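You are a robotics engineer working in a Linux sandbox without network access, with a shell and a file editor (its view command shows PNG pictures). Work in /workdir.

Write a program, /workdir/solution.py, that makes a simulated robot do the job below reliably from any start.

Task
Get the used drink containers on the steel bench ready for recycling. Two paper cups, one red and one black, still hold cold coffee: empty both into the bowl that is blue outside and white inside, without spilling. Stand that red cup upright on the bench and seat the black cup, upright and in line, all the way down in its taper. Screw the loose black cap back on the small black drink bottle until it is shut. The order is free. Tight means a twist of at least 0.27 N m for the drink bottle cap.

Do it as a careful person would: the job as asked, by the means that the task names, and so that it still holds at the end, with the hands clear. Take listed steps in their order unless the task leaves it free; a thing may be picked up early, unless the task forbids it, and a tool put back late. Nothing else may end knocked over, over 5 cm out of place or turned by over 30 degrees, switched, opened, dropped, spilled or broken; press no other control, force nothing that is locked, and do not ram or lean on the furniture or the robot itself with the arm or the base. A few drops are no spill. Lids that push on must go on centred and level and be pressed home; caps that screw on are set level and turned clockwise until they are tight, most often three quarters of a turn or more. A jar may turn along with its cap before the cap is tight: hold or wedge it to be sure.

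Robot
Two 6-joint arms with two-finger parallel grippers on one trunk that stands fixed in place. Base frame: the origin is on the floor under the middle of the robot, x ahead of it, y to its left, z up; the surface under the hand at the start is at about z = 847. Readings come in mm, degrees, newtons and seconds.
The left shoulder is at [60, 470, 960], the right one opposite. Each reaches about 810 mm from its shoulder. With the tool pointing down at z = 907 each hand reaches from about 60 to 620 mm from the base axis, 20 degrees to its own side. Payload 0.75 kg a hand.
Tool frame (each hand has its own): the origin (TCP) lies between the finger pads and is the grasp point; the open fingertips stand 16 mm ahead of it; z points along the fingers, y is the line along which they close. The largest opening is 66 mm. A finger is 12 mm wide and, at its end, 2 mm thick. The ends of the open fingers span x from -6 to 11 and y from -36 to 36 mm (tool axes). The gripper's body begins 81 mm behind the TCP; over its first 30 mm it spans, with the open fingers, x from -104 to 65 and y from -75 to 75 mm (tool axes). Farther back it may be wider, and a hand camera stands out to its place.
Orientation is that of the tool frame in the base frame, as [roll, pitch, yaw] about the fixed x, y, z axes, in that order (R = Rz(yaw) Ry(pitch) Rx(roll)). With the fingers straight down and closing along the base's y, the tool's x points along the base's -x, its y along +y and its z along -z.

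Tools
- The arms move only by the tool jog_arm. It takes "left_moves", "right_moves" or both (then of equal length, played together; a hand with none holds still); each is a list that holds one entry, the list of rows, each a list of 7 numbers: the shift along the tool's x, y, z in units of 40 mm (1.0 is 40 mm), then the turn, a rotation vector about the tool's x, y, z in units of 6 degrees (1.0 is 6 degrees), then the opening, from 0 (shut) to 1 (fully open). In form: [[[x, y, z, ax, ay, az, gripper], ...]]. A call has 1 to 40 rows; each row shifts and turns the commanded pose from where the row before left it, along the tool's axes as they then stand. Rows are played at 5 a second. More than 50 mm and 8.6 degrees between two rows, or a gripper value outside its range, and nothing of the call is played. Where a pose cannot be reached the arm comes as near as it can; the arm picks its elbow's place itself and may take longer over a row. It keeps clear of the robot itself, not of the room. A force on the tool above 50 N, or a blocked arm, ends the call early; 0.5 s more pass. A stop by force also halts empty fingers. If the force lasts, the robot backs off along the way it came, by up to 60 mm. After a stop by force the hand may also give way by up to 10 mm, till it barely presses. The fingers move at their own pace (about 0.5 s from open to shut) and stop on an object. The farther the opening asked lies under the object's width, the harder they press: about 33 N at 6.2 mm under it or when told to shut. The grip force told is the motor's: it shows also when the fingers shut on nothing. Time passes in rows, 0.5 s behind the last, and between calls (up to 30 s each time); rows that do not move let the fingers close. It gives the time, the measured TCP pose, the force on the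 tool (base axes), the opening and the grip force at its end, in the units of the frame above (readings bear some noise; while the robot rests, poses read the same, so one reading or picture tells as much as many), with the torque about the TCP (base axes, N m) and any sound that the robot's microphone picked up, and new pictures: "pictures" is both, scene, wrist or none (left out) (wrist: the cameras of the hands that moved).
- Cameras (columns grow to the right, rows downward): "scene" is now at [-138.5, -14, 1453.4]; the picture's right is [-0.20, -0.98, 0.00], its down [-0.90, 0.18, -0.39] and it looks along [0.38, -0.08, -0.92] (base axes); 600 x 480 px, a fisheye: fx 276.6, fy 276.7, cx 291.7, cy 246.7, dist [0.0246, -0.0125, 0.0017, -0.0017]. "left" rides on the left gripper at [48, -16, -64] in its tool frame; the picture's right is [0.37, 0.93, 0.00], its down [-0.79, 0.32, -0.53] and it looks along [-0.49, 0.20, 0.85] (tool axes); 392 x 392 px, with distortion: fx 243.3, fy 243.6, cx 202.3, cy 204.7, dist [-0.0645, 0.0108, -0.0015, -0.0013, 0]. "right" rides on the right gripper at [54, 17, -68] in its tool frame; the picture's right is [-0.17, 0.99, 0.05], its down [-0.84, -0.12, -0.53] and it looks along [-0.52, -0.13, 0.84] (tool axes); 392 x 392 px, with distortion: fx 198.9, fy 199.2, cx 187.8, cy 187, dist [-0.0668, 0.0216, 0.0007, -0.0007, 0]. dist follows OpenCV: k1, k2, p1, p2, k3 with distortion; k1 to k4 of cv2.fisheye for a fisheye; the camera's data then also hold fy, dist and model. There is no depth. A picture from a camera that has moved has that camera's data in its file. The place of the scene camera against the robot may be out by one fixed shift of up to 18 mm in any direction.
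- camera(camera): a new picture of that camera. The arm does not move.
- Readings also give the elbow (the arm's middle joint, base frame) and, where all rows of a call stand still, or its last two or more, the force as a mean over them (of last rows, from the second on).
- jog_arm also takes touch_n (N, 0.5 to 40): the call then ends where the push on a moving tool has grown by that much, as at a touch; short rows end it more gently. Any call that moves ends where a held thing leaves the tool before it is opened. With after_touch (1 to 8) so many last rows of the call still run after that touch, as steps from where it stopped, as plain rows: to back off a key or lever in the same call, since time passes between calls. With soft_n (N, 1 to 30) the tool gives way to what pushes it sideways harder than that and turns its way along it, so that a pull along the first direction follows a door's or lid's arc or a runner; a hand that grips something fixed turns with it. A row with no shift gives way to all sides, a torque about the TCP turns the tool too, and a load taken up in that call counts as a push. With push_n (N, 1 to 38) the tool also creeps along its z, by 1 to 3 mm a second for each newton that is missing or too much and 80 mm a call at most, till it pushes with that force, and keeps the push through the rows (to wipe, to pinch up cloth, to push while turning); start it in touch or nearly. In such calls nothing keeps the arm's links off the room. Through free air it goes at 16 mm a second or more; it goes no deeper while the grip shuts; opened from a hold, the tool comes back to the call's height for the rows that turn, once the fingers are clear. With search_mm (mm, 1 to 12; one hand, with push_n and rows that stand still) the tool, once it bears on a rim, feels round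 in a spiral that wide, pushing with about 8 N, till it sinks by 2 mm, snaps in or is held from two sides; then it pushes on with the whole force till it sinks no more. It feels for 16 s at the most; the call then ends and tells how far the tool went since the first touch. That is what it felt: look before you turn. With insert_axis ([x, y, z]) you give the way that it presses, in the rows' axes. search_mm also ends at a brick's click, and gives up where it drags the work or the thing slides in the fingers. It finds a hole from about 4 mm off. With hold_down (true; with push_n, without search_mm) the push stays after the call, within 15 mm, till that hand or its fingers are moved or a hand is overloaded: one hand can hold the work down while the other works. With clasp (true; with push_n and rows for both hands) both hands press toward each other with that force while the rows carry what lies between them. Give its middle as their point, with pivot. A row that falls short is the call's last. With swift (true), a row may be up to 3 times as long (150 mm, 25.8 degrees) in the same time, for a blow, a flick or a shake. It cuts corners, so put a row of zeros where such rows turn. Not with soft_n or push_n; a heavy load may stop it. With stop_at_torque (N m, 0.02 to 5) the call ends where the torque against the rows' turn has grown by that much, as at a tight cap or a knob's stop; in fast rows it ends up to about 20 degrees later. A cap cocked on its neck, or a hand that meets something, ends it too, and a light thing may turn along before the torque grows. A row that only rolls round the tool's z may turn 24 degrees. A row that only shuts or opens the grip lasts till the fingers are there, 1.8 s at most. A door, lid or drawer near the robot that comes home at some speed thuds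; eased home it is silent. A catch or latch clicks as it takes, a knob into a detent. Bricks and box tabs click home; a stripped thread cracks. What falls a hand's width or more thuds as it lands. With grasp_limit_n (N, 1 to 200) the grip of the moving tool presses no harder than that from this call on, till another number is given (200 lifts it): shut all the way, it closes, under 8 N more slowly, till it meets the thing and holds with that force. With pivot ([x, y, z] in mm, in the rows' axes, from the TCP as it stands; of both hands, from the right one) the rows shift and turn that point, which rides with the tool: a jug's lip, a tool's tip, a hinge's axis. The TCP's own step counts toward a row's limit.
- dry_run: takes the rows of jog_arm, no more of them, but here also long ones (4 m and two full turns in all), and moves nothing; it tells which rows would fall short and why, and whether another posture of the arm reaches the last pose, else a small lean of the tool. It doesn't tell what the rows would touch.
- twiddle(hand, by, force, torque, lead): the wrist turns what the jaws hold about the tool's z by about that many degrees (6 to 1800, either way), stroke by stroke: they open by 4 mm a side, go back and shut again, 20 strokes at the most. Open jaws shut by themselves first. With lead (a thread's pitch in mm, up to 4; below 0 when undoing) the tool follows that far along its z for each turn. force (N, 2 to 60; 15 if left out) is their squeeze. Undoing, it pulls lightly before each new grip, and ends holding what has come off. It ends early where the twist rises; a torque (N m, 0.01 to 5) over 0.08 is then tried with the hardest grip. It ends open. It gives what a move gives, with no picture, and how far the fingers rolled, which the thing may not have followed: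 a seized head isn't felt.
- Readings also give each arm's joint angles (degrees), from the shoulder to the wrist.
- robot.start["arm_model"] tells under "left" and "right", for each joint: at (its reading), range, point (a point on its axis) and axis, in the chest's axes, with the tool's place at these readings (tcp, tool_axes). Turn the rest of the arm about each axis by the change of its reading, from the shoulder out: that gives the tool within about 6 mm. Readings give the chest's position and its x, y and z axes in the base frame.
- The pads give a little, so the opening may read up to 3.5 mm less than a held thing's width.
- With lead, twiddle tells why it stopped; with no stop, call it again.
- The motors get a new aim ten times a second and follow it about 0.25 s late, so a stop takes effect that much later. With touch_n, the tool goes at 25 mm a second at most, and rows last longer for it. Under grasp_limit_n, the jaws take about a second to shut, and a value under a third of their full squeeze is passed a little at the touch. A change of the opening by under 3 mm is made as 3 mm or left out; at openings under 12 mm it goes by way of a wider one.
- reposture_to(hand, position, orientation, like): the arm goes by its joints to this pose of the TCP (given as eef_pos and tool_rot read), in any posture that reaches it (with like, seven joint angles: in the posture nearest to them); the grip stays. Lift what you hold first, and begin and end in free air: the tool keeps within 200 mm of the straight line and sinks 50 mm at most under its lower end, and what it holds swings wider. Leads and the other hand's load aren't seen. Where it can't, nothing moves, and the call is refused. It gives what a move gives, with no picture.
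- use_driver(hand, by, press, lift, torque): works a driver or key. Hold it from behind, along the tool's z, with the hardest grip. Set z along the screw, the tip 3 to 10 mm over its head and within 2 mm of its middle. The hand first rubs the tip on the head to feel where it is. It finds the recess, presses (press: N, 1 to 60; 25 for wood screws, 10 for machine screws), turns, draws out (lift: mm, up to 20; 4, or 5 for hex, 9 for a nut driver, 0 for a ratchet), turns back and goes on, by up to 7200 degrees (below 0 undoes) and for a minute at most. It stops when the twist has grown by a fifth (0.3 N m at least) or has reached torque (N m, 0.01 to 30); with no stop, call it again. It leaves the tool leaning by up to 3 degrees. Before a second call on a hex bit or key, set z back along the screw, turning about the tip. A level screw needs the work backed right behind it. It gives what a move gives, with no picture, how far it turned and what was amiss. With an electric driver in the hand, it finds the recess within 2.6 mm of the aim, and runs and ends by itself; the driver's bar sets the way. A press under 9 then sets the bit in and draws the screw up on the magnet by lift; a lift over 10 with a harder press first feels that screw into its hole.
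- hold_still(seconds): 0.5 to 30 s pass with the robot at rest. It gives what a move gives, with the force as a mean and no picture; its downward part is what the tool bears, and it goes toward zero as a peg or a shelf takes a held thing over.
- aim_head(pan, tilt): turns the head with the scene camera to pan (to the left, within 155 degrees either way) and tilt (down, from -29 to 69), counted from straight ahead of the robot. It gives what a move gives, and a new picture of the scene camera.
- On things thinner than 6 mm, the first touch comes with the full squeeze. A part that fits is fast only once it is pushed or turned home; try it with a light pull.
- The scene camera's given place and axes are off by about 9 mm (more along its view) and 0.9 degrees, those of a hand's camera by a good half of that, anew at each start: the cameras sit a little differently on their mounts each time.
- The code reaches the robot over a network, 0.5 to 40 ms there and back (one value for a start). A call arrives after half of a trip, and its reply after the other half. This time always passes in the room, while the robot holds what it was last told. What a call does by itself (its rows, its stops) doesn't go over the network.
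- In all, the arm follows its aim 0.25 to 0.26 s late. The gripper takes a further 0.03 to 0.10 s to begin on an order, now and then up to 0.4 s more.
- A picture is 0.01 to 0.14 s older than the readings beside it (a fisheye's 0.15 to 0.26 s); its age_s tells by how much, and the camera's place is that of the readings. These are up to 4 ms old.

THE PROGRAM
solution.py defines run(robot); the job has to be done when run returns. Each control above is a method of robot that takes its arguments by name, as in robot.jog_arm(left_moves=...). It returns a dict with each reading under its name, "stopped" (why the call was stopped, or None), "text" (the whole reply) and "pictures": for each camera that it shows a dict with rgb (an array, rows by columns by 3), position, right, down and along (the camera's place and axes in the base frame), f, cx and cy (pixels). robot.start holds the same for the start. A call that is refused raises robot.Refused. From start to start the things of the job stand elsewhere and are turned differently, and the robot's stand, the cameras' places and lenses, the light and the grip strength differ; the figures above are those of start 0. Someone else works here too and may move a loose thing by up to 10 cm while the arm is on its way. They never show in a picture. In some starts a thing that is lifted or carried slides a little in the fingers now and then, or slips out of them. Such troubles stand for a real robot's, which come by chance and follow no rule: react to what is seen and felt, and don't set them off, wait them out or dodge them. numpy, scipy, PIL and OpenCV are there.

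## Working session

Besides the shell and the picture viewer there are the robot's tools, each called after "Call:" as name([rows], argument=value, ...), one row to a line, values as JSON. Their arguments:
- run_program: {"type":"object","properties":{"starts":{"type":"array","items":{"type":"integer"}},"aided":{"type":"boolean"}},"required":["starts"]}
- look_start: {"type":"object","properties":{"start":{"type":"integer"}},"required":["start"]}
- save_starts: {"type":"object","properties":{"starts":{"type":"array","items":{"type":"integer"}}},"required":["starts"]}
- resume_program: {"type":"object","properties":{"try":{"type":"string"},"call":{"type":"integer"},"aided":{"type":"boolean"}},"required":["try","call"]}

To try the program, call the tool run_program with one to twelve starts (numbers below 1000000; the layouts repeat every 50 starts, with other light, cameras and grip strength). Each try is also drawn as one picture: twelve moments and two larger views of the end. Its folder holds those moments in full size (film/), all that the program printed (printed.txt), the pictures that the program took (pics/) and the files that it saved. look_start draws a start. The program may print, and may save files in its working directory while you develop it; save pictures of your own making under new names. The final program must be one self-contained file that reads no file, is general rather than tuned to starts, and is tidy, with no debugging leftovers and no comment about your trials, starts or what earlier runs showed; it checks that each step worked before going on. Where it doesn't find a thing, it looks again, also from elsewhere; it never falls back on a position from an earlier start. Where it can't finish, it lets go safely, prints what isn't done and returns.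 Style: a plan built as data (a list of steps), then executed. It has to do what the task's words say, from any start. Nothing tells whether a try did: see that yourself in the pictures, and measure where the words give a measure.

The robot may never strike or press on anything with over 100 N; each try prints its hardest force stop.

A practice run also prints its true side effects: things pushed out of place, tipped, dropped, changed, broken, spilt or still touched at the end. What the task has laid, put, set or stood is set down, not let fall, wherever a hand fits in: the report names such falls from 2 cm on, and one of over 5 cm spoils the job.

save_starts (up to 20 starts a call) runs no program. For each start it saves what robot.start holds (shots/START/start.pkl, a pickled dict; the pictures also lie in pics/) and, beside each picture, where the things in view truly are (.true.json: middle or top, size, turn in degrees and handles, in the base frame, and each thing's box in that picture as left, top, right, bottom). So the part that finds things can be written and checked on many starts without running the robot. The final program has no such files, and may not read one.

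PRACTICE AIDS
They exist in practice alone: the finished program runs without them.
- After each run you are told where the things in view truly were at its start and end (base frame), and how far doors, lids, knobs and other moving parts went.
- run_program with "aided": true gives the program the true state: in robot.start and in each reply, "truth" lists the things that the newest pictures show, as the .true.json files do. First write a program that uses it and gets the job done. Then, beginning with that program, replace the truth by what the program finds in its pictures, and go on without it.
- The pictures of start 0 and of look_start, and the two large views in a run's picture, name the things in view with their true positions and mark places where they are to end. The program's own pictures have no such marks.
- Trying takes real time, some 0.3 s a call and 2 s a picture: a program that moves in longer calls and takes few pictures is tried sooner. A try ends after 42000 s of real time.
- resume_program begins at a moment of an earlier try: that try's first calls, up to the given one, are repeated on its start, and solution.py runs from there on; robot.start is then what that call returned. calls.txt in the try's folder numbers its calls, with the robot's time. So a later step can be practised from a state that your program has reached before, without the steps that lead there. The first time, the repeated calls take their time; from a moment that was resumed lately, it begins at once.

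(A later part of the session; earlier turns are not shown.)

View /workdir/tmp/m1.png

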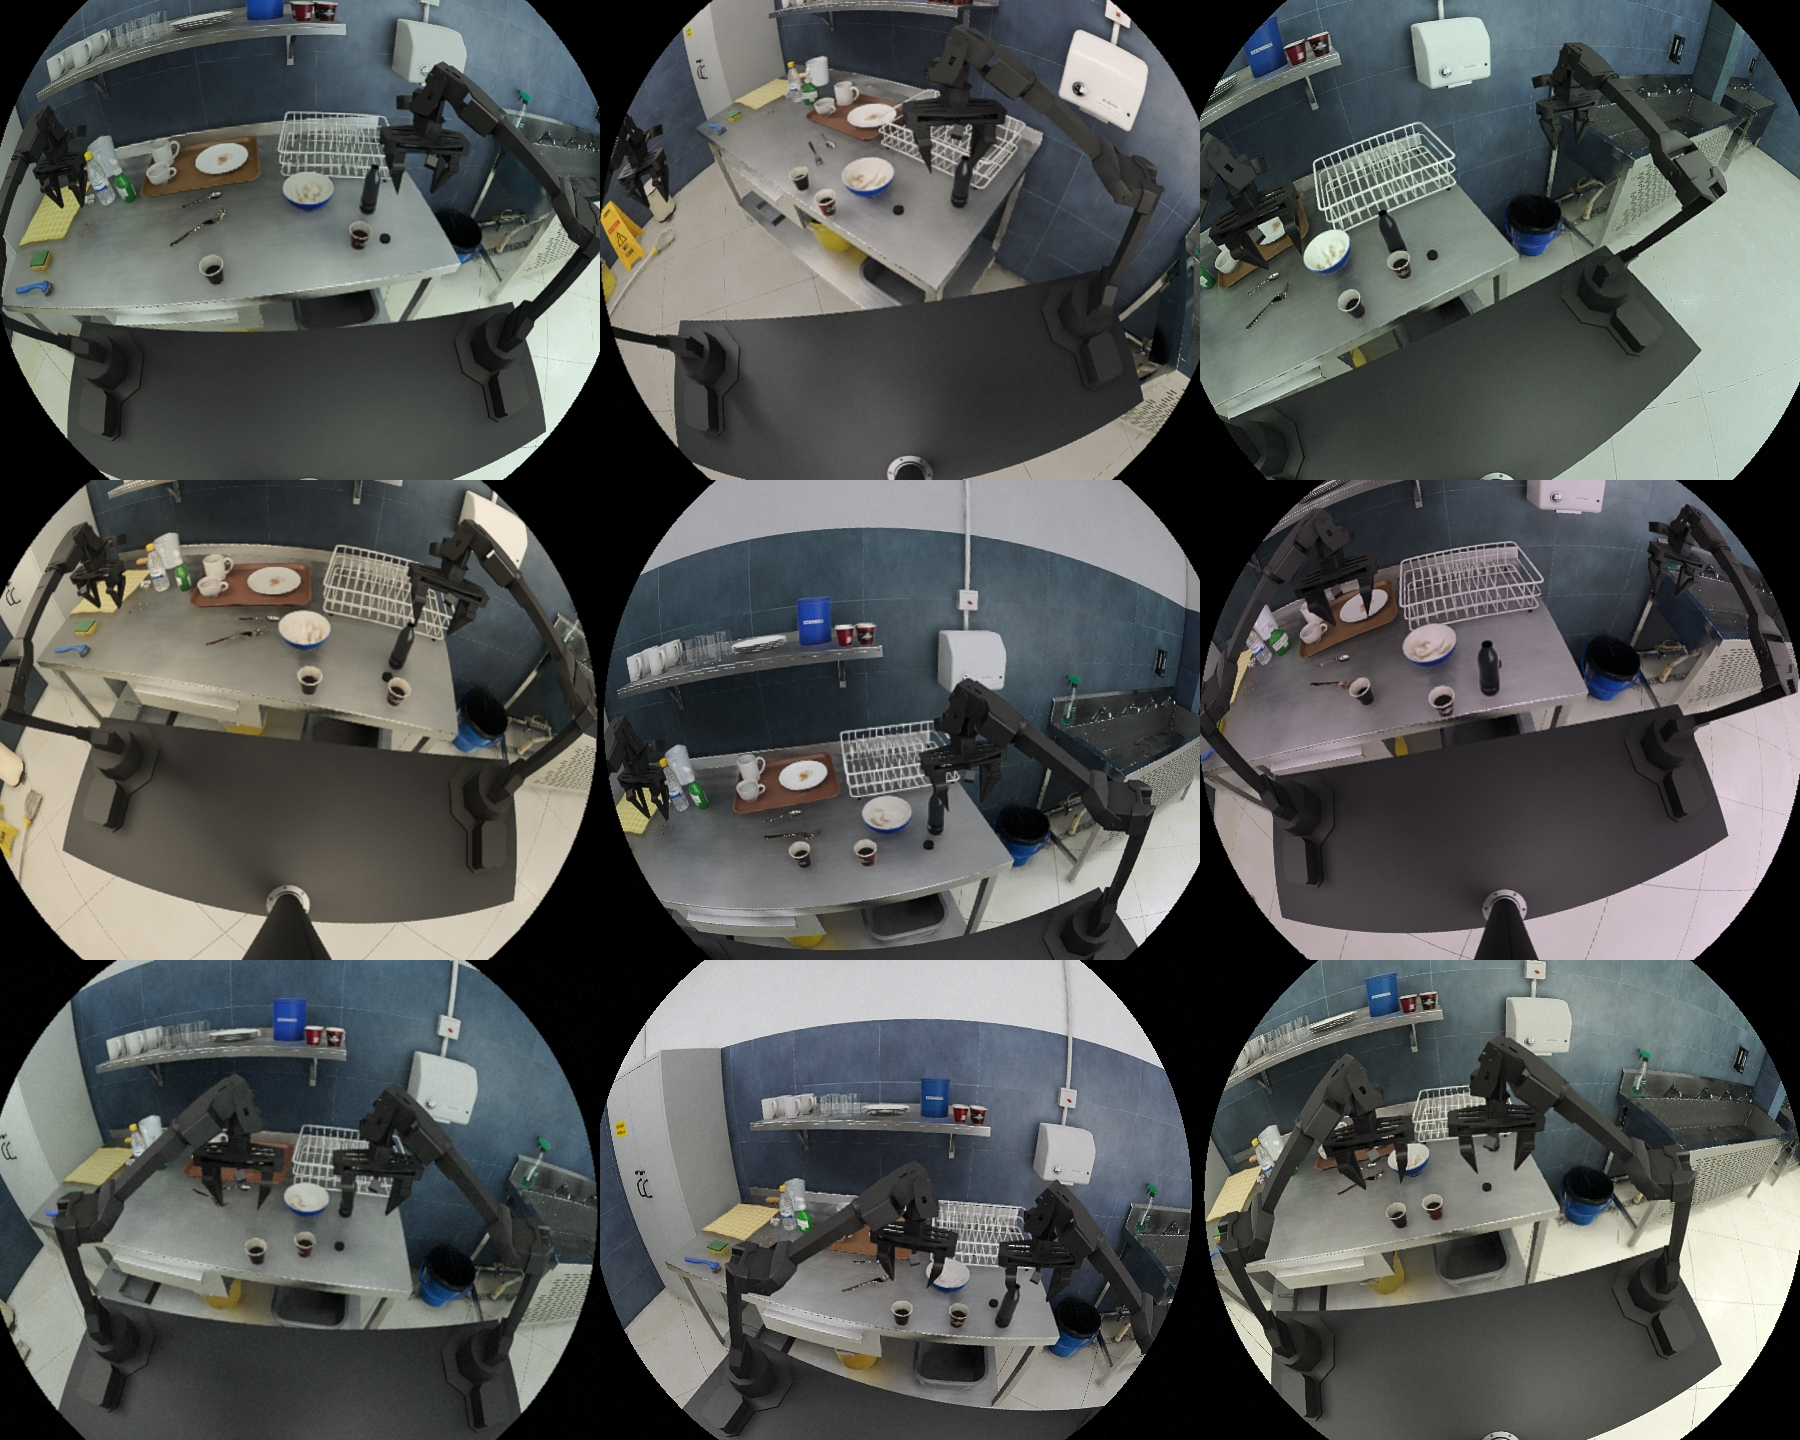

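View /workdir/tmp/m2.png

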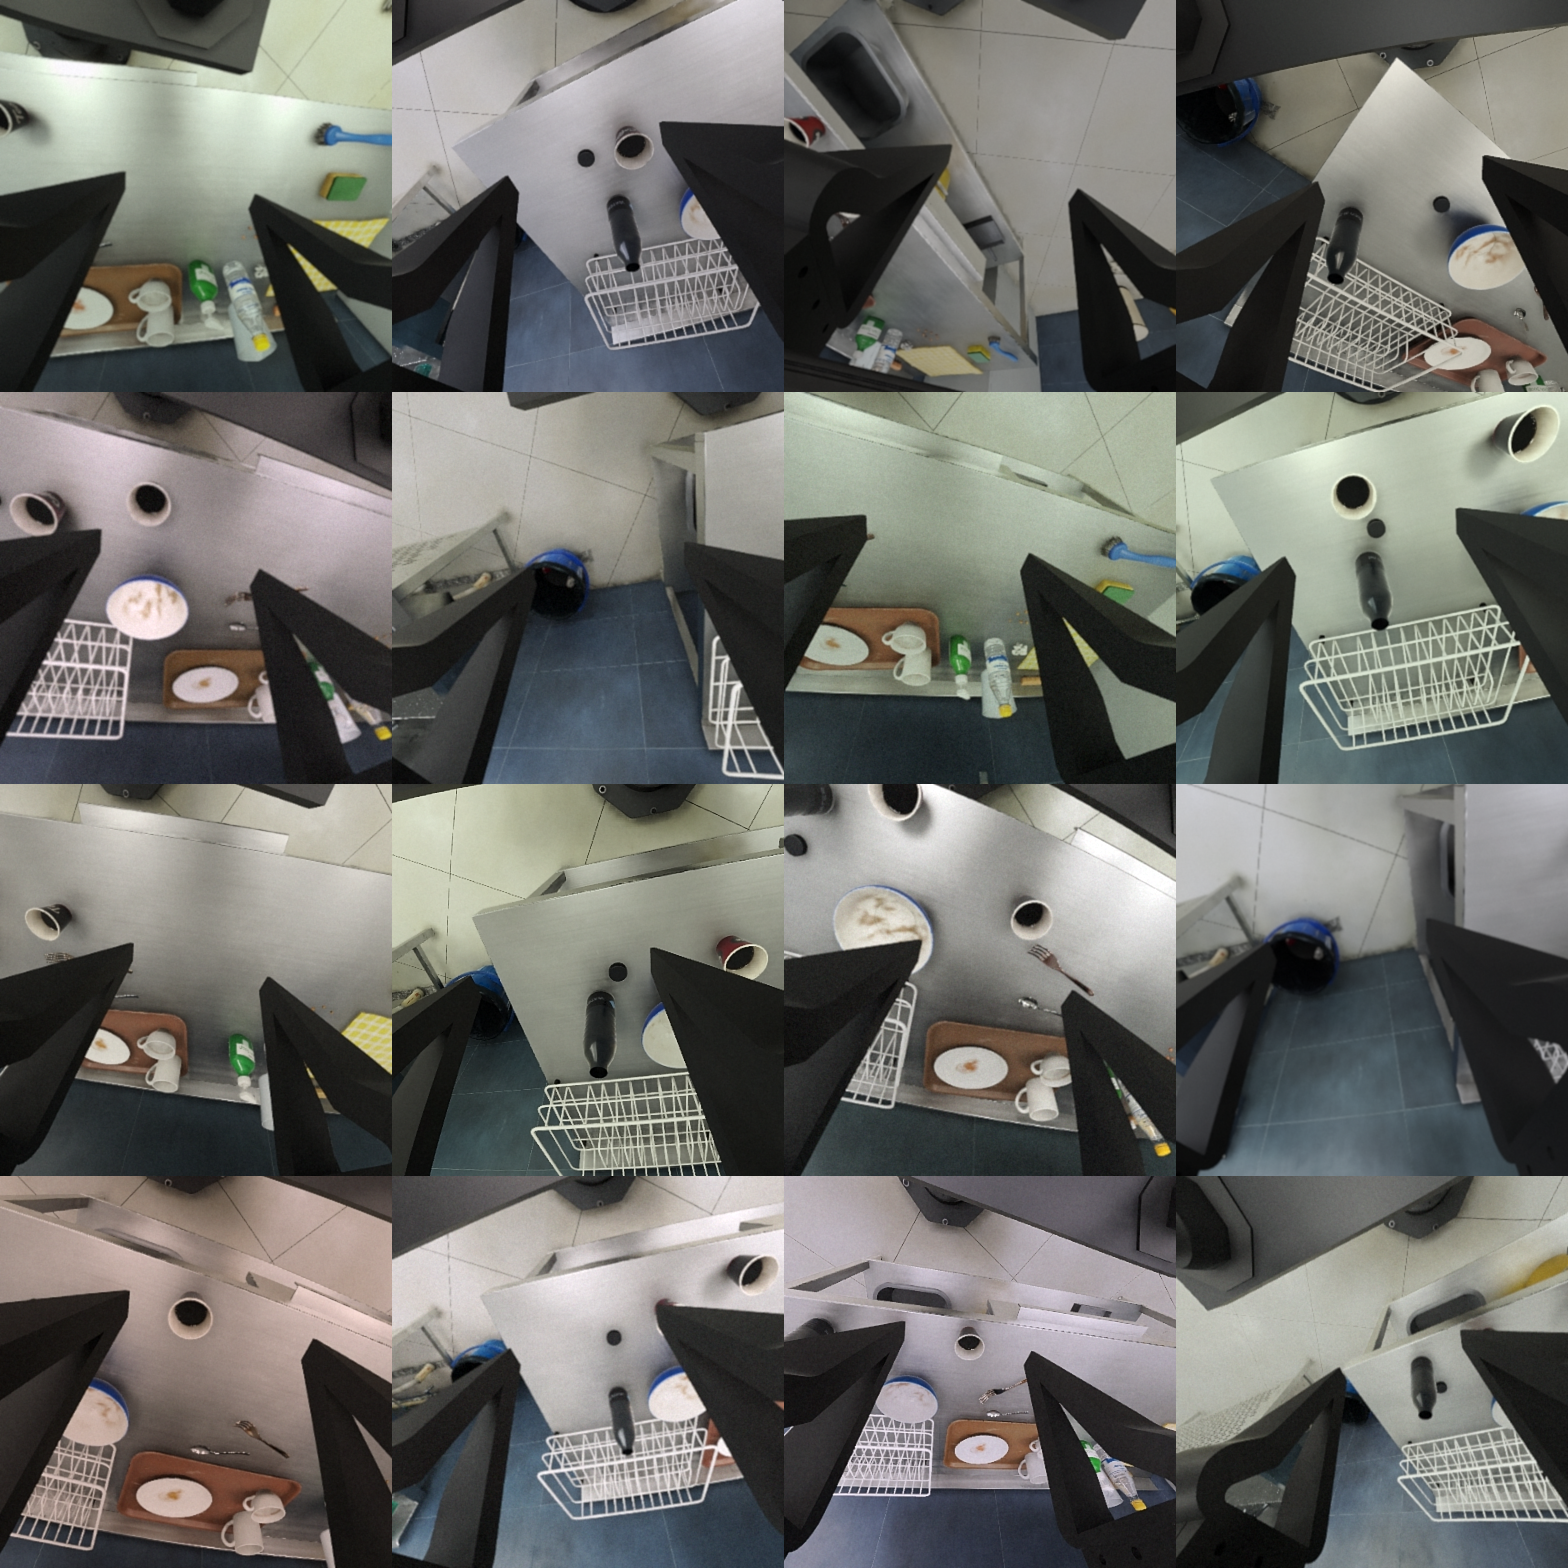

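```bash
cd /workdir; cat > geo.py <<'E'
import numpy as np, cv2, pickle, json
from scipy.spatial.transform import Rotation as Rot
def camR(p): return np.array([p['right'],p['down'],p['along']],float).T
def proj_c(p,Q):
    Q=np.atleast_2d(Q); d=p['dist']
    if p['model']=='fisheye':
        r=np.hypot(Q[:,0],Q[:,1])+1e-12; th=np.arctan2(r,Q[:,2])
        td=th*(1+d[0]*th**2+d[1]*th**4+d[2]*th**6+d[3]*th**8)
        x,y=Q[:,0]/r*td,Q[:,1]/r*td
    else:
        a,b=Q[:,0]/Q[:,2],Q[:,1]/Q[:,2]; r2=a*a+b*b; k=1+d[0]*r2+d[1]*r2**2+d[4]*r2**3
        x=a*k+2*d[2]*a*b+d[3]*(r2+2*a*a); y=b*k+d[2]*(r2+2*b*b)+2*d[3]*a*b
    return np.c_[p['f']*x+p['cx'],p['fy']*y+p['cy']]
def proj(p,P,R=None,t=None):
    R=camR(p) if R is None else R; t=np.array(p['position']) if t is None else t
    return proj_c(p,(np.atleast_2d(P)-t)@R)
def start(s): return pickle.load(open(f'/workdir/shots/{s}/start.pkl','rb'))
def truth(s,c): return json.load(open(f'/workdir/shots/{s}/pics/000_{c}.true.json'))['things']
def toolR(d,h): return Rot.from_euler('xyz',d[h+'_tool_rot'],degrees=True).as_matrix()
E
python3 -c "
from geo import *
np.set_printoptions(precision=2,suppress=True,linewidth=200)
for s in range(0,14):
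    d=start(s)
    for c in ('scene','left','right'):
        p=d['pictures'][c]
        out=[]
        for t in truth(s,c):
            if t['name'] in ('drink bottle cap','used paper cup'):
                b=t['box']; u=proj(p,t['centre'])[0]
                out.append((t['name'][-3:],np.round([(b[0]+b[2])/2-u[0],(b[1]+b[3])/2-u[1]],1).tolist()))
        if c!='scene':
            R=toolR(d,c); print(s,c,(p['position']-d[c+'_eef_pos'])@R,p['along']@R,out)
        else: print(s,c,out)
for s in range(40):
    print([t['size'] for t in truth(s,'scene') if t['name'] in ('drink bottle cap','used paper cup','empty drink bottle','used bowl')], [t.get('tilt') for t in truth(s,'scene') if t['name']=='drink bottle cap'])
" | uniq -c | cut -c 6-
```

```text
 1 0 scene [('cup', [-8.6, -4.6]), ('cup', [-9.9, -3.5]), ('cap', [-6.5, -4.2])]
 1 0 left [ 48.45 -17.54 -62.87] [-0.49  0.19  0.85] [('cup', [3.7, 4.6]), ('cup', [10.5, 3.1]), ('cap', [25.4, 11.1])]
 1 0 right [ 54.07  16.18 -67.03] [-0.52 -0.13  0.84] [('cup', [-2.2, -0.8]), ('cup', [-11.1, -4.1]), ('cap', [-3.9, -2.3])]
 1 1 scene [('cup', [2.7, -4.0]), ('cup', [-3.0, -3.8]), ('cap', [1.7, -2.1])]Traceback (most recent call last):
  File "<string>", line 11, in <module>
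    b=t['box']; u=proj(p,t['centre'])[0]
      ~^^^^^^^
KeyError: 'box'
```

```bash
cd /workdir; python3 -c "
from geo import *
np.set_printoptions(precision=2,suppress=True,linewidth=200)
for s in range(0,12):
    d=start(s)
    for c in ('scene','left','right'):
        p=d['pictures'][c]
        out=[]
        for t in truth(s,c):
            if t['name'] in ('drink bottle cap','used paper cup') and 'box' in t:
                b=t['box']; u=proj(p,t['centre'])[0]
                out.append((t['name'][-3:],np.round([(b[0]+b[2])/2-u[0],(b[1]+b[3])/2-u[1]],1).tolist()))
        if c!='scene':
            R=toolR(d,c); print(s,c,(p['position']-d[c+'_eef_pos'])@R,p['along']@R,out)
        else: print(s,c,out)
S=set()
for s in range(40):
    for t in truth(s,'scene'):
        if t['name'] in ('drink bottle cap','used paper cup','empty drink bottle','used bowl'): S.add((t['name'],tuple(t['size']),t.get('tilt')))
print(S)
"
cat > solution.py <<'E'
import numpy as np, pickle
from scipy.spatial.transform import Rotation as Rot
np.set_printoptions(precision=2,suppress=True,linewidth=200)
LOG=[]
def tool(az,pitch,roll=0):
    # az: heading of the fingers, pitch: degrees below level
    R0=np.array([[0,0,1],[0,1,0],[-1,0,0]],float)
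    return Rot.from_euler('ZY',[az,pitch],degrees=True).as_matrix()@R0@Rot.from_euler('z',roll,degrees=True).as_matrix()
class A:
    def __init__(s,robot):
        s.r=robot; s.d=robot.start
        s.cmd={h:s.pose(h) for h in ('left','right')}; s.g={'left':1,'right':1}
    def pose(s,h): return np.array(s.d[h+'_eef_pos']),Rot.from_euler('xyz',s.d[h+'_tool_rot'],degrees=True).as_matrix()
    def move(s,h,p=None,R=None,g=None,pics='none',step=30,tag='',**k):
        p0,R0=s.cmd[h]
        p=p0 if p is None else np.array(p,float); R=R0 if R is None else R
        if g is not None: s.g[h]=g
        rv=Rot.from_matrix(R0.T@R).as_rotvec()
        n=int(max(1,np.ceil(np.linalg.norm(p-p0)/step),np.ceil(np.degrees(np.linalg.norm(rv))/7)))
        rows=[]
        for i in range(n):
            Ri=R0@Rot.from_rotvec(rv*i/n).as_matrix()
            rows.append([*(Ri.T@(p-p0)/n/40),*(np.degrees(rv)/n/6),s.g[h]])
        rows=[[float(x) for x in r] for r in rows]
        s.d=s.r.jog_arm(**{h+'_moves':[rows]},pictures=pics,**k)
        s.cmd[h]=(p,R)
        q,Q=s.pose(h)
        print(tag,h,'t',s.d['clock'],'cmd',p,'err',q-p,np.degrees(Rot.from_matrix(Q@R.T).as_rotvec()),'F',s.d[h+'_contact_force'],'gap',s.d[h+'_finger_gap'],'q',s.d[h+'_joint angles'],s.d['stopped'])
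        LOG.append(dict(s.d,tag=tag,hand=h,cmd=(p,R)))
        return s.d
def run(robot):
    a=A(robot)
    LOG.append(dict(robot.start,tag='start'))
    print(robot.start.get('truth'))
    try:
        a.move('left',[300,400,1160])
        a.move('right',[300,-400,1160])
        d=robot.aim_head(pan=0,tilt=45); LOG.append(dict(d,tag='head')); print(d['text'])
        a.move('right',[350,-120,1100],pics='wrist')
        for g in (0.7,0.4,0.0,1.0):
            a.move('right',g=g,pics='wrist',tag='g')
        a.move('right',[380,-120,950],pics='both')
        a.move('right',[380,-120,950],tool(45,90),pics='both')
        a.move('right',[380,-120,920],pics='wrist')
        a.move('right',[380,-120,918])
        a.move('right',[380,-120,916])
        a.move('right',[380,-120,914])
        a.move('right',[380,-120,916])
        a.move('right',[380,-120,918])
        a.move('right',[380,-120,920])
        a.move('right',[380,-120,922],pics='wrist')
        for dy in (2,4,6,4,2,0,-2): a.move('right',[380,-120+dy,922])
        a.move('right',[280,-90,960],tool(60,45),pics='both')
        a.move('right',[280,-90,960],tool(60,30),pics='both')
        a.move('right',[280,-90,1000],tool(60,0),pics='both')
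        a.move('right',[280,-90,1000],tool(60,30,90),pics='both')
        print(a.d['text'])
    finally:
        pickle.dump(LOG,open('log.pkl','wb'))
E
```

```text
0 scene [('cup', [-8.6, -4.6]), ('cup', [-9.9, -3.5]), ('cap', [-6.5, -4.2])]
0 left [ 48.45 -17.54 -62.87] [-0.49  0.19  0.85] [('cup', [3.7, 4.6]), ('cup', [10.5, 3.1]), ('cap', [25.4, 11.1])]
0 right [ 54.07  16.18 -67.03] [-0.52 -0.13  0.84] [('cup', [-2.2, -0.8]), ('cup', [-11.1, -4.1]), ('cap', [-3.9, -2.3])]
1 scene [('cup', [2.7, -4.0]), ('cup', [-3.0, -3.8]), ('cap', [1.7, -2.1])]
1 left [ 46.5  -16.4  -66.71] [-0.5   0.19  0.85] [('cup', [1.8, 25.4])]
1 right [ 46.94  10.09 -68.05] [-0.59 -0.16  0.79] [('cup', [0.4, 8.4]), ('cap', [-2.2, 4.5])]
2 scene [('cup', [-4.3, -2.3]), ('cup', [-4.3, -0.9]), ('cap', [-1.8, -0.2])]
2 left [ 51.67 -17.9  -66.94] [-0.58  0.09  0.81] [('cup', [-3.2, -2.8]), ('cup', [-10.2, 12.8])]
2 right [ 51.35   6.99 -67.41] [-0.52 -0.15  0.84] [('cup', [-7.6, 4.8]), ('cap', [-4.6, 11.4])]
3 scene [('cup', [-7.9, -5.9]), ('cup', [-8.2, -4.7]), ('cap', [-5.5, -3.8])]
3 left [ 45.83 -16.47 -66.29] [-0.58  0.22  0.78] [('cup', [-15.1, 6.9]), ('cup', [-10.4, 7.3]), ('cap', [-0.9, 4.3])]
3 right [ 50.49   9.83 -67.24] [-0.5  -0.16  0.85] []
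4 scene [('cup', [0.6, -5.2]), ('cup', [1.8, -4.8]), ('cap', [-1.0, -2.5])]
4 left [ 49.85 -10.39 -63.77] [-0.61  0.22  0.76] []
4 right [ 50.07   6.2  -67.32] [-0.64 -0.14  0.76] [('cup', [-2.5, 23.9]), ('cup', [-6.1, 9.0]), ('cap', [-1.4, 15.6])]
5 scene [('cup', [-1.7, -3.0]), ('cup', [-4.1, -4.1]), ('cap', [1.1, -0.9])]
5 left [ 56.75 -10.6  -66.61] [-0.63  0.12  0.77] [('cup', [4.3, 10.9])]
5 right [ 49.74  15.76 -63.07] [-0.56 -0.08  0.82] [('cup', [13.4, 25.2]), ('cap', [6.4, 12.6])]
6 scene [('cup', [3.9, -5.1]), ('cup', [2.2, -5.4])]
6 left [ 50.76 -20.13 -65.23] [-0.53  0.14  0.83] [('cup', [-12.0, -19.5]), ('cup', [-0.6, -6.9]), ('cap', [-12.1, -18.2])]
6 right [ 50.57  16.97 -66.2 ] [-0.62 -0.1   0.77] []
7 scene [('cup', [0.3, -3.0]), ('cup', [-1.2, -3.6]), ('cap', [0.1, -1.0])]
7 left [ 46.34 -14.21 -64.82] [-0.57  0.09  0.82] [('cup', [-21.5, 2.1])]
7 right [ 47.13  12.6  -65.11] [-0.6  -0.1   0.79] [('cup', [5.3, -3.9]), ('cup', [12.7, -3.8]), ('cap', [5.5, -4.1])]
8 scene [('cup', [0.6, -8.1]), ('cup', [-0.4, -7.3]), ('cap', [-1.4, -6.3])]
8 left [ 47.56 -20.19 -68.27] [-0.59  0.19  0.79] [('cup', [-1.9, 2.1])]
8 right [ 50.25  10.79 -65.3 ] [-0.53 -0.21  0.82] [('cup', [20.6, -24.2]), ('cup', [19.6, -16.0]), ('cap', [18.7, -8.3])]
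9 scene [('cup', [-4.1, -2.5]), ('cup', [-5.8, -1.9]), ('cap', [-1.3, -0.5])]
9 left [ 46.21 -17.81 -63.  ] [-0.65  0.13  0.75] [('cup', [-16.4, -4.3]), ('cup', [-14.4, -1.2])]
9 right [ 45.34  17.78 -65.33] [-0.57 -0.13  0.81] [('cup', [2.4, -27.4]), ('cap', [1.4, -6.8])]
10 scene [('cup', [0.0, -7.0]), ('cup', [-0.3, -6.6]), ('cap', [1.1, -4.0])]
10 left [ 46.02 -11.99 -62.28] [-0.52  0.15  0.84] []
10 right [ 46.14  13.85 -63.  ] [-0.64 -0.19  0.75] [('cup', [0.5, 3.8]), ('cup', [-0.4, -0.2]), ('cap', [-2.2, -1.4])]
11 scene [('cup', [0.1, 3.1]), ('cup', [-0.7, 1.2]), ('cap', [-0.4, 3.0])]
11 left [ 45.56 -19.52 -66.46] [-0.54  0.11  0.84] [('cup', [6.8, 2.6]), ('cup', [1.5, -0.4])]
11 right [ 48.19  11.2  -65.8 ] [-0.54 -0.16  0.83] []
{('used bowl', (150.0, 148.0, 68.0), 0), ('drink bottle cap', (31.0, 30.0, 12.0), 0), ('empty drink bottle', (50.0, 50.0, 162.0), 0), ('used paper cup', (57.0, 54.0, 58.0), 0)}
```

Call:
run_program(starts=[0], aided=true)

```text
start 0: the program ran to its end; ended at 36 s after 29 calls; force stops 0; side effects: none; picture: runs/003_start0/film.png
truly, at the start (base frame, mm): used paper cup middle [308.0, -20.0, 877.0], turned 144.0 degrees; used bowl middle [492.0, 151.0, 881.0], turned 179.0 degrees; steel bench top top [619.0, 475.0, 847.0], turned -89.0 degrees; used paper cup middle [339.0, 201.0, 877.0], turned -5.0 degrees; empty drink bottle middle [569.0, -38.0, 928.0], turned -125.0 degrees; drink bottle cap middle [399.0, -126.0, 853.0], turned -89.0 degrees; used fork middle [538.0, 405.0, 858.0], turned -83.0 degrees
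truly, at the end (base frame, mm): used paper cup middle [308.0, -20.0, 877.0], turned 144.0 degrees; used bowl middle [492.0, 151.0, 881.0], turned 179.0 degrees; steel bench top top [619.0, 475.0, 847.0], turned -89.0 degrees; used paper cup middle [339.0, 201.0, 877.0], turned -5.0 degrees; empty drink bottle middle [569.0, -38.0, 928.0], turned -125.0 degrees; drink bottle cap middle [399.0, -126.0, 853.0], turned -89.0 degrees; used fork middle [538.0, 405.0, 858.0], turned -83.0 degrees; used teaspoon middle [607.0, 361.0, 854.0], turned -84.0 degrees
5] None
 right t 23.6 cmd [ 380. -118.  922.] err [-0.3 -1.1  1.3] [ 0.21  0.21 -0.1 ] F [-10.8, -13.2, -3.6] gap 65.8 q [47.5, 26.1, 0.0, 79.4, 0.3, 74.6, 2.5] None
 right t 24.4 cmd [ 380. -116.  922.] err [ 0.  -1.4  3.1] [ 0.42 -0.   -0.1 ] F [-12.7, -14.9, -3.0] gap 65.8 q [47.6, 26.1, 0.0, 79.0, 0.3, 74.6, 2.6] None
 right t 25.1 cmd [ 380. -114.  922.] err [-0.8 -1.5  3.1] [ 0.42 -0.   -0.1 ] F [-13.8, -15.9, -3.8] gap 65.8 q [47.8, 26.3, 0.0, 78.8, 0.3, 74.7, 2.8] None
 right t 25.8 cmd [ 380. -116.  922.] err [-0.8  0.5  3.1] [ 0.42 -0.   -0.1 ] F [-7.1, -8.9, -0.9] gap 65.8 q [47.8, 26.3, 0.0, 78.8, 0.3, 74.7, 2.8] None
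 right t 26.6 cmd [ 380. -118.  922.] err [-0.3  2.   2.9] [ 0.42 -0.   -0.2 ] F [5.1, 6.6, 5.1] gap 65.8 q [47.8, 26.3, 0.0, 78.8, 0.3, 74.6, 2.8] None
 right t 27.3 cmd [ 380. -120.  922.] err [0.3 2.  1.6] [ 0.28  0.14 -0.2 ] F [6.4, 8.9, 4.9] gap 65.8 q [47.6, 26.3, 0.0, 79.0, 0.3, 74.6, 2.6] None
 right t 28.0 cmd [ 380. -122.  922.] err [-0.4  2.9 -0.3] [ 0.14  0.28 -0.2 ] F [7.5, 9.2, 4.1] gap 65.8 q [47.5, 26.3, 0.0, 79.4, 0.3, 74.5, 2.6] None
 right t 29.9 cmd [280. -90. 960.] err [ 2.   1.6 -5. ] [-0.95  0.55 -0.5 ] F [8.1, 12.8, -1.5] gap 65.8 q [60.0, -1.6, 0.0, 124.4, -1.4, 13.4, 1.7] None
 right t 31.1 cmd [280. -90. 960.] err [ 0.7  1.5 -1.4] [-0.64  0.49 -0.03] F [6.9, 9.1, -0.4] gap 65.8 q [60.0, -2.4, 0.0, 134.6, 0.0, -11.4, 0.1] None
 right t 32.6 cmd [ 280.  -90. 1000.] err [0.1 0.8 7.8] [ 0.44 -0.4   0.2 ] F [0.3, 3.6, 6.6] gap 65.8 q [59.8, 3.0, 0.0, 143.6, -0.4, -57.2, 0.1] None
 right t 36.0 cmd [ 280.  -90. 1000.] err [ -2.8  -1.3 -10.7] [-1.16  0.79 -0.4 ] F [-1.1, 2.0, -10.7] gap 65.8 q [60.5, -7.4, 0.0, 132.4, 10.7, -3.6, 79.8] None
clock: 36.0
left_eef_pos: [304.0, 401.7, 1156.9]
left_tool_rot: [179.7, -0.9, -179.9]
left_contact_force: [10.0, -5.0, 8.9]
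left_moment: [0.14, 0.22, 0.05]
left_finger_gap: 66.1
left_finger_force: 0.1
left_joint angles: [15.7, -16.7, 0.0, 88.8, -0.1, 108.8, 15.7]
left_elbow: [32.1, 478.2, 1264.1]
right_eef_pos: [277.2, -91.3, 989.3]
right_tool_rot: [121.4, -0.1, 149.6]
right_contact_force: [-1.1, 2.0, -10.7]
right_moment: [0.22, -0.09, -0.07]
right_finger_gap: 65.8
right_finger_force: 0.1
right_joint angles: [60.5, -7.4, 0.0, 132.4, 10.7, -3.6, 79.8]
right_elbow: [70.0, -452.0, 1265.2]
right joints allow a turn about the tool's z of: [100.0, -280.0]
chest position: [0.1, 0.0, 960.1]
chest axes: [[1.0, 0.0, 0.0], [0.0, 1.0, 0.0], [0.0, 0.0, 1.0]]
head pan, tilt: [-0.1, 45.1]
```

```bash
cd /workdir; ls runs/003_start0 runs/003_start0/pics; cut -c1-260 runs/003_start0/printed.txt | grep -v '^[a-z_ ,]*:' | head -24; head -5 runs/003_start0/calls.txt | cut -c1-300
```

```text
runs/003_start0:
calls.txt
film
film.png
log.pkl
pics
printed.txt
solution.py

runs/003_start0/pics:
000_left.json
000_left.png
000_right.json
000_right.png
000_scene.json
000_scene.png
003_scene.json
003_scene.png
004_right.json
004_right.png
005_right.json
005_right.png
006_right.json
006_right.png
007_right.json
007_right.png
009_right.json
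009_right.png
010_right.json
010_right.png
010_scene.json
010_scene.png
011_right.json
011_right.png
011_scene.json
011_scene.png
012_right.json
012_right.png
020_right.json
020_right.png
029_right.json
029_right.png
029_scene.json
029_scene.png
030_right.json
030_right.png
030_scene.json
030_scene.png
031_right.json
031_right.png
031_scene.json
031_scene.png
032_right.json
032_right.png
032_scene.json
032_scene.png
[{'name': 'used paper cup', 'centre': [308.0, -20.0, 877.0], 'size': [57.0, 54.0, 58.0], 'yaw': 144.0, 'tilt': 0, 'foot_top_z': [847.0, 906.0]}, {'name': 'used bowl', 'centre': [492.0, 151.0, 881.0], 'size': [150.0, 148.0, 68.0], 'yaw': 179.0, 'tilt': 0, 'foot
 left t 2.1 cmd [ 300.  400. 1160.] err [ 3.7  0.5 -3.1] [-0.3  0.4  0. ] F [11.2, -3.1, 10.5] gap 66.1 q [16.0, -16.6, 0.0, 88.8, -0.1, 108.8, 15.9] None
 right t 4.7 cmd [ 300. -400. 1160.] err [ 3.2  1.8 -0.4] [ 0.6   0.4  -0.01] F [11.9, 5.6, 10.3] gap 66.1 q [16.4, -16.6, 0.0, 88.2, 0.1, 109.2, 16.3] None
 right t 8.5 cmd [ 350. -120. 1100.] err [ 0.8 -3.8  2.6] [ 0.2 -0.1 -0. ] F [-14.8, -17.4, -14.3] gap 66.1 q [50.0, 21.8, 0.0, 51.5, 0.0, 107.3, 49.9] None
g right t 9.4 cmd [ 350. -120. 1100.] err [ 0.7 -2.7  2.5] [0.3 0.  0.1] F [-8.6, -10.0, -6.0] gap 45.9 q [50.0, 22.0, 0.0, 51.2, 0.1, 107.3, 49.9] None
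g right t 10.4 cmd [ 350. -120. 1100.] err [ 0.8 -2.6  2.3] [0.1 0.1 0.1] F [-14.6, -19.4, -14.0] gap 26.0 q [50.0, 22.3, 0.0, 50.8, 0.1, 107.7, 49.9] None
g right t 11.3 cmd [ 350. -120. 1100.] err [ 1.9 -1.5  2.4] [ 0.4 -0.1  0.1] F [-8.6, -11.5, -6.8] gap 0.0 q [50.0, 22.3, 0.0, 50.8, 0.1, 107.3, 49.9] None
g right t 13.3 cmd [ 350. -120. 1100.] err [ 2.5 -1.3  2.3] [ 0.5 -0.3  0.1] F [5.5, 6.2, 6.5] gap 65.8 q [50.0, 22.3, 0.0, 50.9, 0.0, 107.1, 49.9] None
 right t 15.1 cmd [ 380. -120.  950.] err [-0.8  1.5  8.8] [ 0.8 -0.5 -0. ] F [2.0, 3.3, 6.5] gap 65.8 q [47.8, 24.5, 0.0, 75.1, 0.0, 80.3, 47.8] None
 right t 17.0 cmd [ 380. -120.  950.] err [0.2 1.7 3.6] [ 0.42 -0.   -0.2 ] F [4.7, 7.5, 5.5] gap 65.8 q [47.5, 24.8, 0.0, 75.6, 0.3, 79.3, 2.6] None
 right t 17.8 cmd [ 380. -120.  920.] err [1.2 2.5 7.9] [ 0.85 -0.28 -0.1 ] F [2.5, 3.0, 5.7] gap 65.8 q [47.5, 25.8, 0.0, 79.1, 0.3, 74.4, 2.5] None
 right t 18.5 cmd [ 380. -120.  918.] err [0.9 2.2 7.5] [ 0.85 -0.28 -0.1 ] F [2.8, 3.1, 5.8] gap 65.8 q [47.5, 25.8, 0.0, 79.5, 0.3, 74.0, 2.5] None
 right t 19.2 cmd [ 380. -120.  916.] err [1.2 2.3 7. ] [ 0.78 -0.21 -0.1 ] F [1.3, 2.7, 5.8] gap 65.8 q [47.5, 26.0, 0.0, 79.5, 0.3, 73.7, 2.5] None
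 right t 19.9 cmd [ 380. -120.  914.] err [0.9 2.4 7. ] [ 0.85 -0.28 -0.1 ] F [2.9, 2.5, 6.1] gap 65.8 q [47.5, 26.1, 0.0, 79.8, 0.3, 73.3, 2.5] None
 right t 20.7 cmd [ 380. -120.  916.] err [0.8 2.3 5. ] [ 0.85 -0.28 -0.1 ] F [-2.8, -2.9, 1.6] gap 65.8 q [47.5, 26.1, 0.0, 79.8, 0.3, 73.3, 2.5] None
 right t 21.4 cmd [ 380. -120.  918.] err [0.5 1.8 3. ] [ 0.64 -0.21 -0.1 ] F [-1.1, 0.0, 1.1] gap 65.8 q [47.5, 26.1, 0.0, 79.8, 0.3, 73.5, 2.5] None
 right t 22.1 cmd [ 380. -120.  920.] err [-0.3  1.1  1.1] [ 0.35  0.07 -0.1 ] F [-2.6, -2.2, 0.0] gap 65.8 q [47.5, 26.1, 0.0, 79.8, 0.3, 73.8, 2.5] None
 right t 22.9 cmd [ 380. -120.  922.] err [-1.2 -0.2 -1.1] [ 0.07  0.35 -0.1 ] F [-8.9, -8.7, -3.5] gap 65.8 q [47.5, 26.1, 0.0, 79.8, 0.3, 74.3, 2.5] None
 right t 23.6 cmd [ 380. -118.  922.] err [-0.3 -1.1  1.3] [ 0.21  0.21 -0.1 ] F [-10.8, -13.2, -3.6] gap 65.8 q [47.5, 26.1, 0.0, 79.4, 0.3, 74.6, 2.5] None
 right t 24.4 cmd [ 380. -116.  922.] err [ 0.  -1.4  3.1] [ 0.42 -0.   -0.1 ] F [-12.7, -14.9, -3.0] gap 65.8 q [47.6, 26.1, 0.0, 79.0, 0.3, 74.6, 2.6] None
 right t 25.1 cmd [ 380. -114.  922.] err [-0.8 -1.5  3.1] [ 0.42 -0.   -0.1 ] F [-13.8, -15.9, -3.8] gap 65.8 q [47.8, 26.3, 0.0, 78.8, 0.3, 74.7, 2.8] None
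 right t 25.8 cmd [ 380. -116.  922.] err [-0.8  0.5  3.1] [ 0.42 -0.   -0.1 ] F [-7.1, -8.9, -0.9] gap 65.8 q [47.8, 26.3, 0.0, 78.8, 0.3, 74.7, 2.8] None
 right t 26.6 cmd [ 380. -118.  922.] err [-0.3  2.   2.9] [ 0.42 -0.   -0.2 ] F [5.1, 6.6, 5.1] gap 65.8 q [47.8, 26.3, 0.0, 78.8, 0.3, 74.6, 2.8] None
 right t 27.3 cmd [ 380. -120.  922.] err [0.3 2.  1.6] [ 0.28  0.14 -0.2 ] F [6.4, 8.9, 4.9] gap 65.8 q [47.6, 26.3, 0.0, 79.0, 0.3, 74.6, 2.6] None
1 2.1 s jog_arm
2 4.7 s jog_arm
3 6.0 s aim_head
4 8.5 s jog_arm
5 9.4 s jog_arm
```

View /workdir/runs/003_start0/film.png

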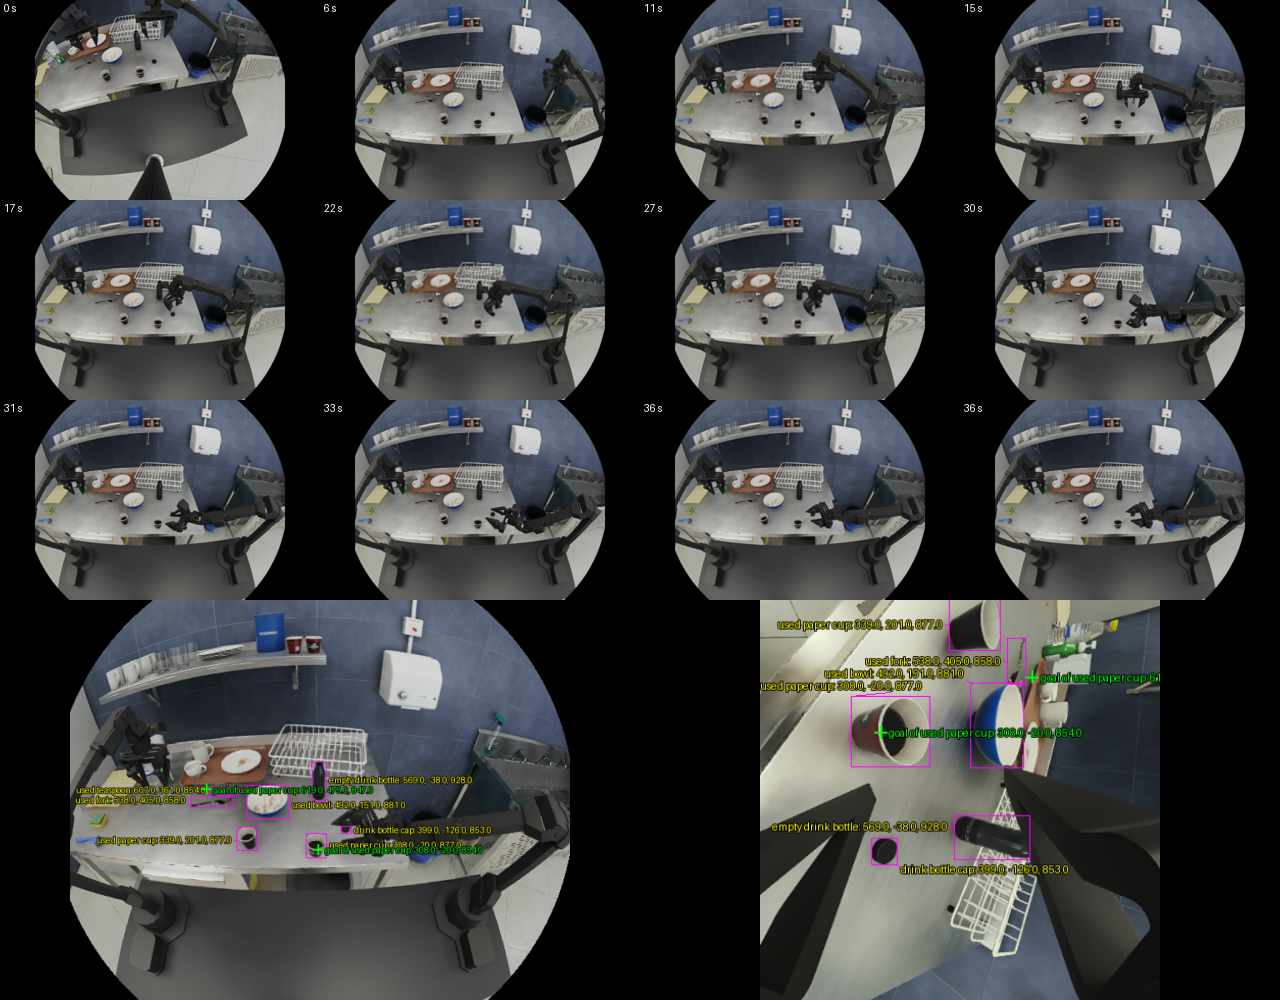

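```bash
cd /workdir; cat > mont.py <<'E'
import sys,cv2,numpy as np,glob,os
def mont(ims,cols,out,labels=None,scale=1):
    ims=[cv2.resize(i,None,fx=scale,fy=scale,interpolation=cv2.INTER_CUBIC if scale>1 else cv2.INTER_AREA) for i in ims]
    H=max(i.shape[0] for i in ims); W=max(i.shape[1] for i in ims)
    rows=(len(ims)+cols-1)//cols
    M=np.zeros((rows*H,cols*W,3),np.uint8)
    for k,i in enumerate(ims):
        y,x=k//cols*H,k%cols*W
        M[y:y+i.shape[0],x:x+i.shape[1]]=i
        if labels: cv2.putText(M,str(labels[k]),(x+3,y+14),0,0.45,(0,255,255),1)
    cv2.imwrite(out,M)
if __name__=='__main__':
    fs=sys.argv[4:]
    mont([cv2.imread(f) for f in fs],int(sys.argv[2]),sys.argv[1],[os.path.basename(f)[:-4] for f in fs],float(sys.argv[3]))
E
python3 mont.py tmp/a.png 4 1 $(ls runs/003_start0/pics/*right.png | tail -12)
```

```text
(no output)
```

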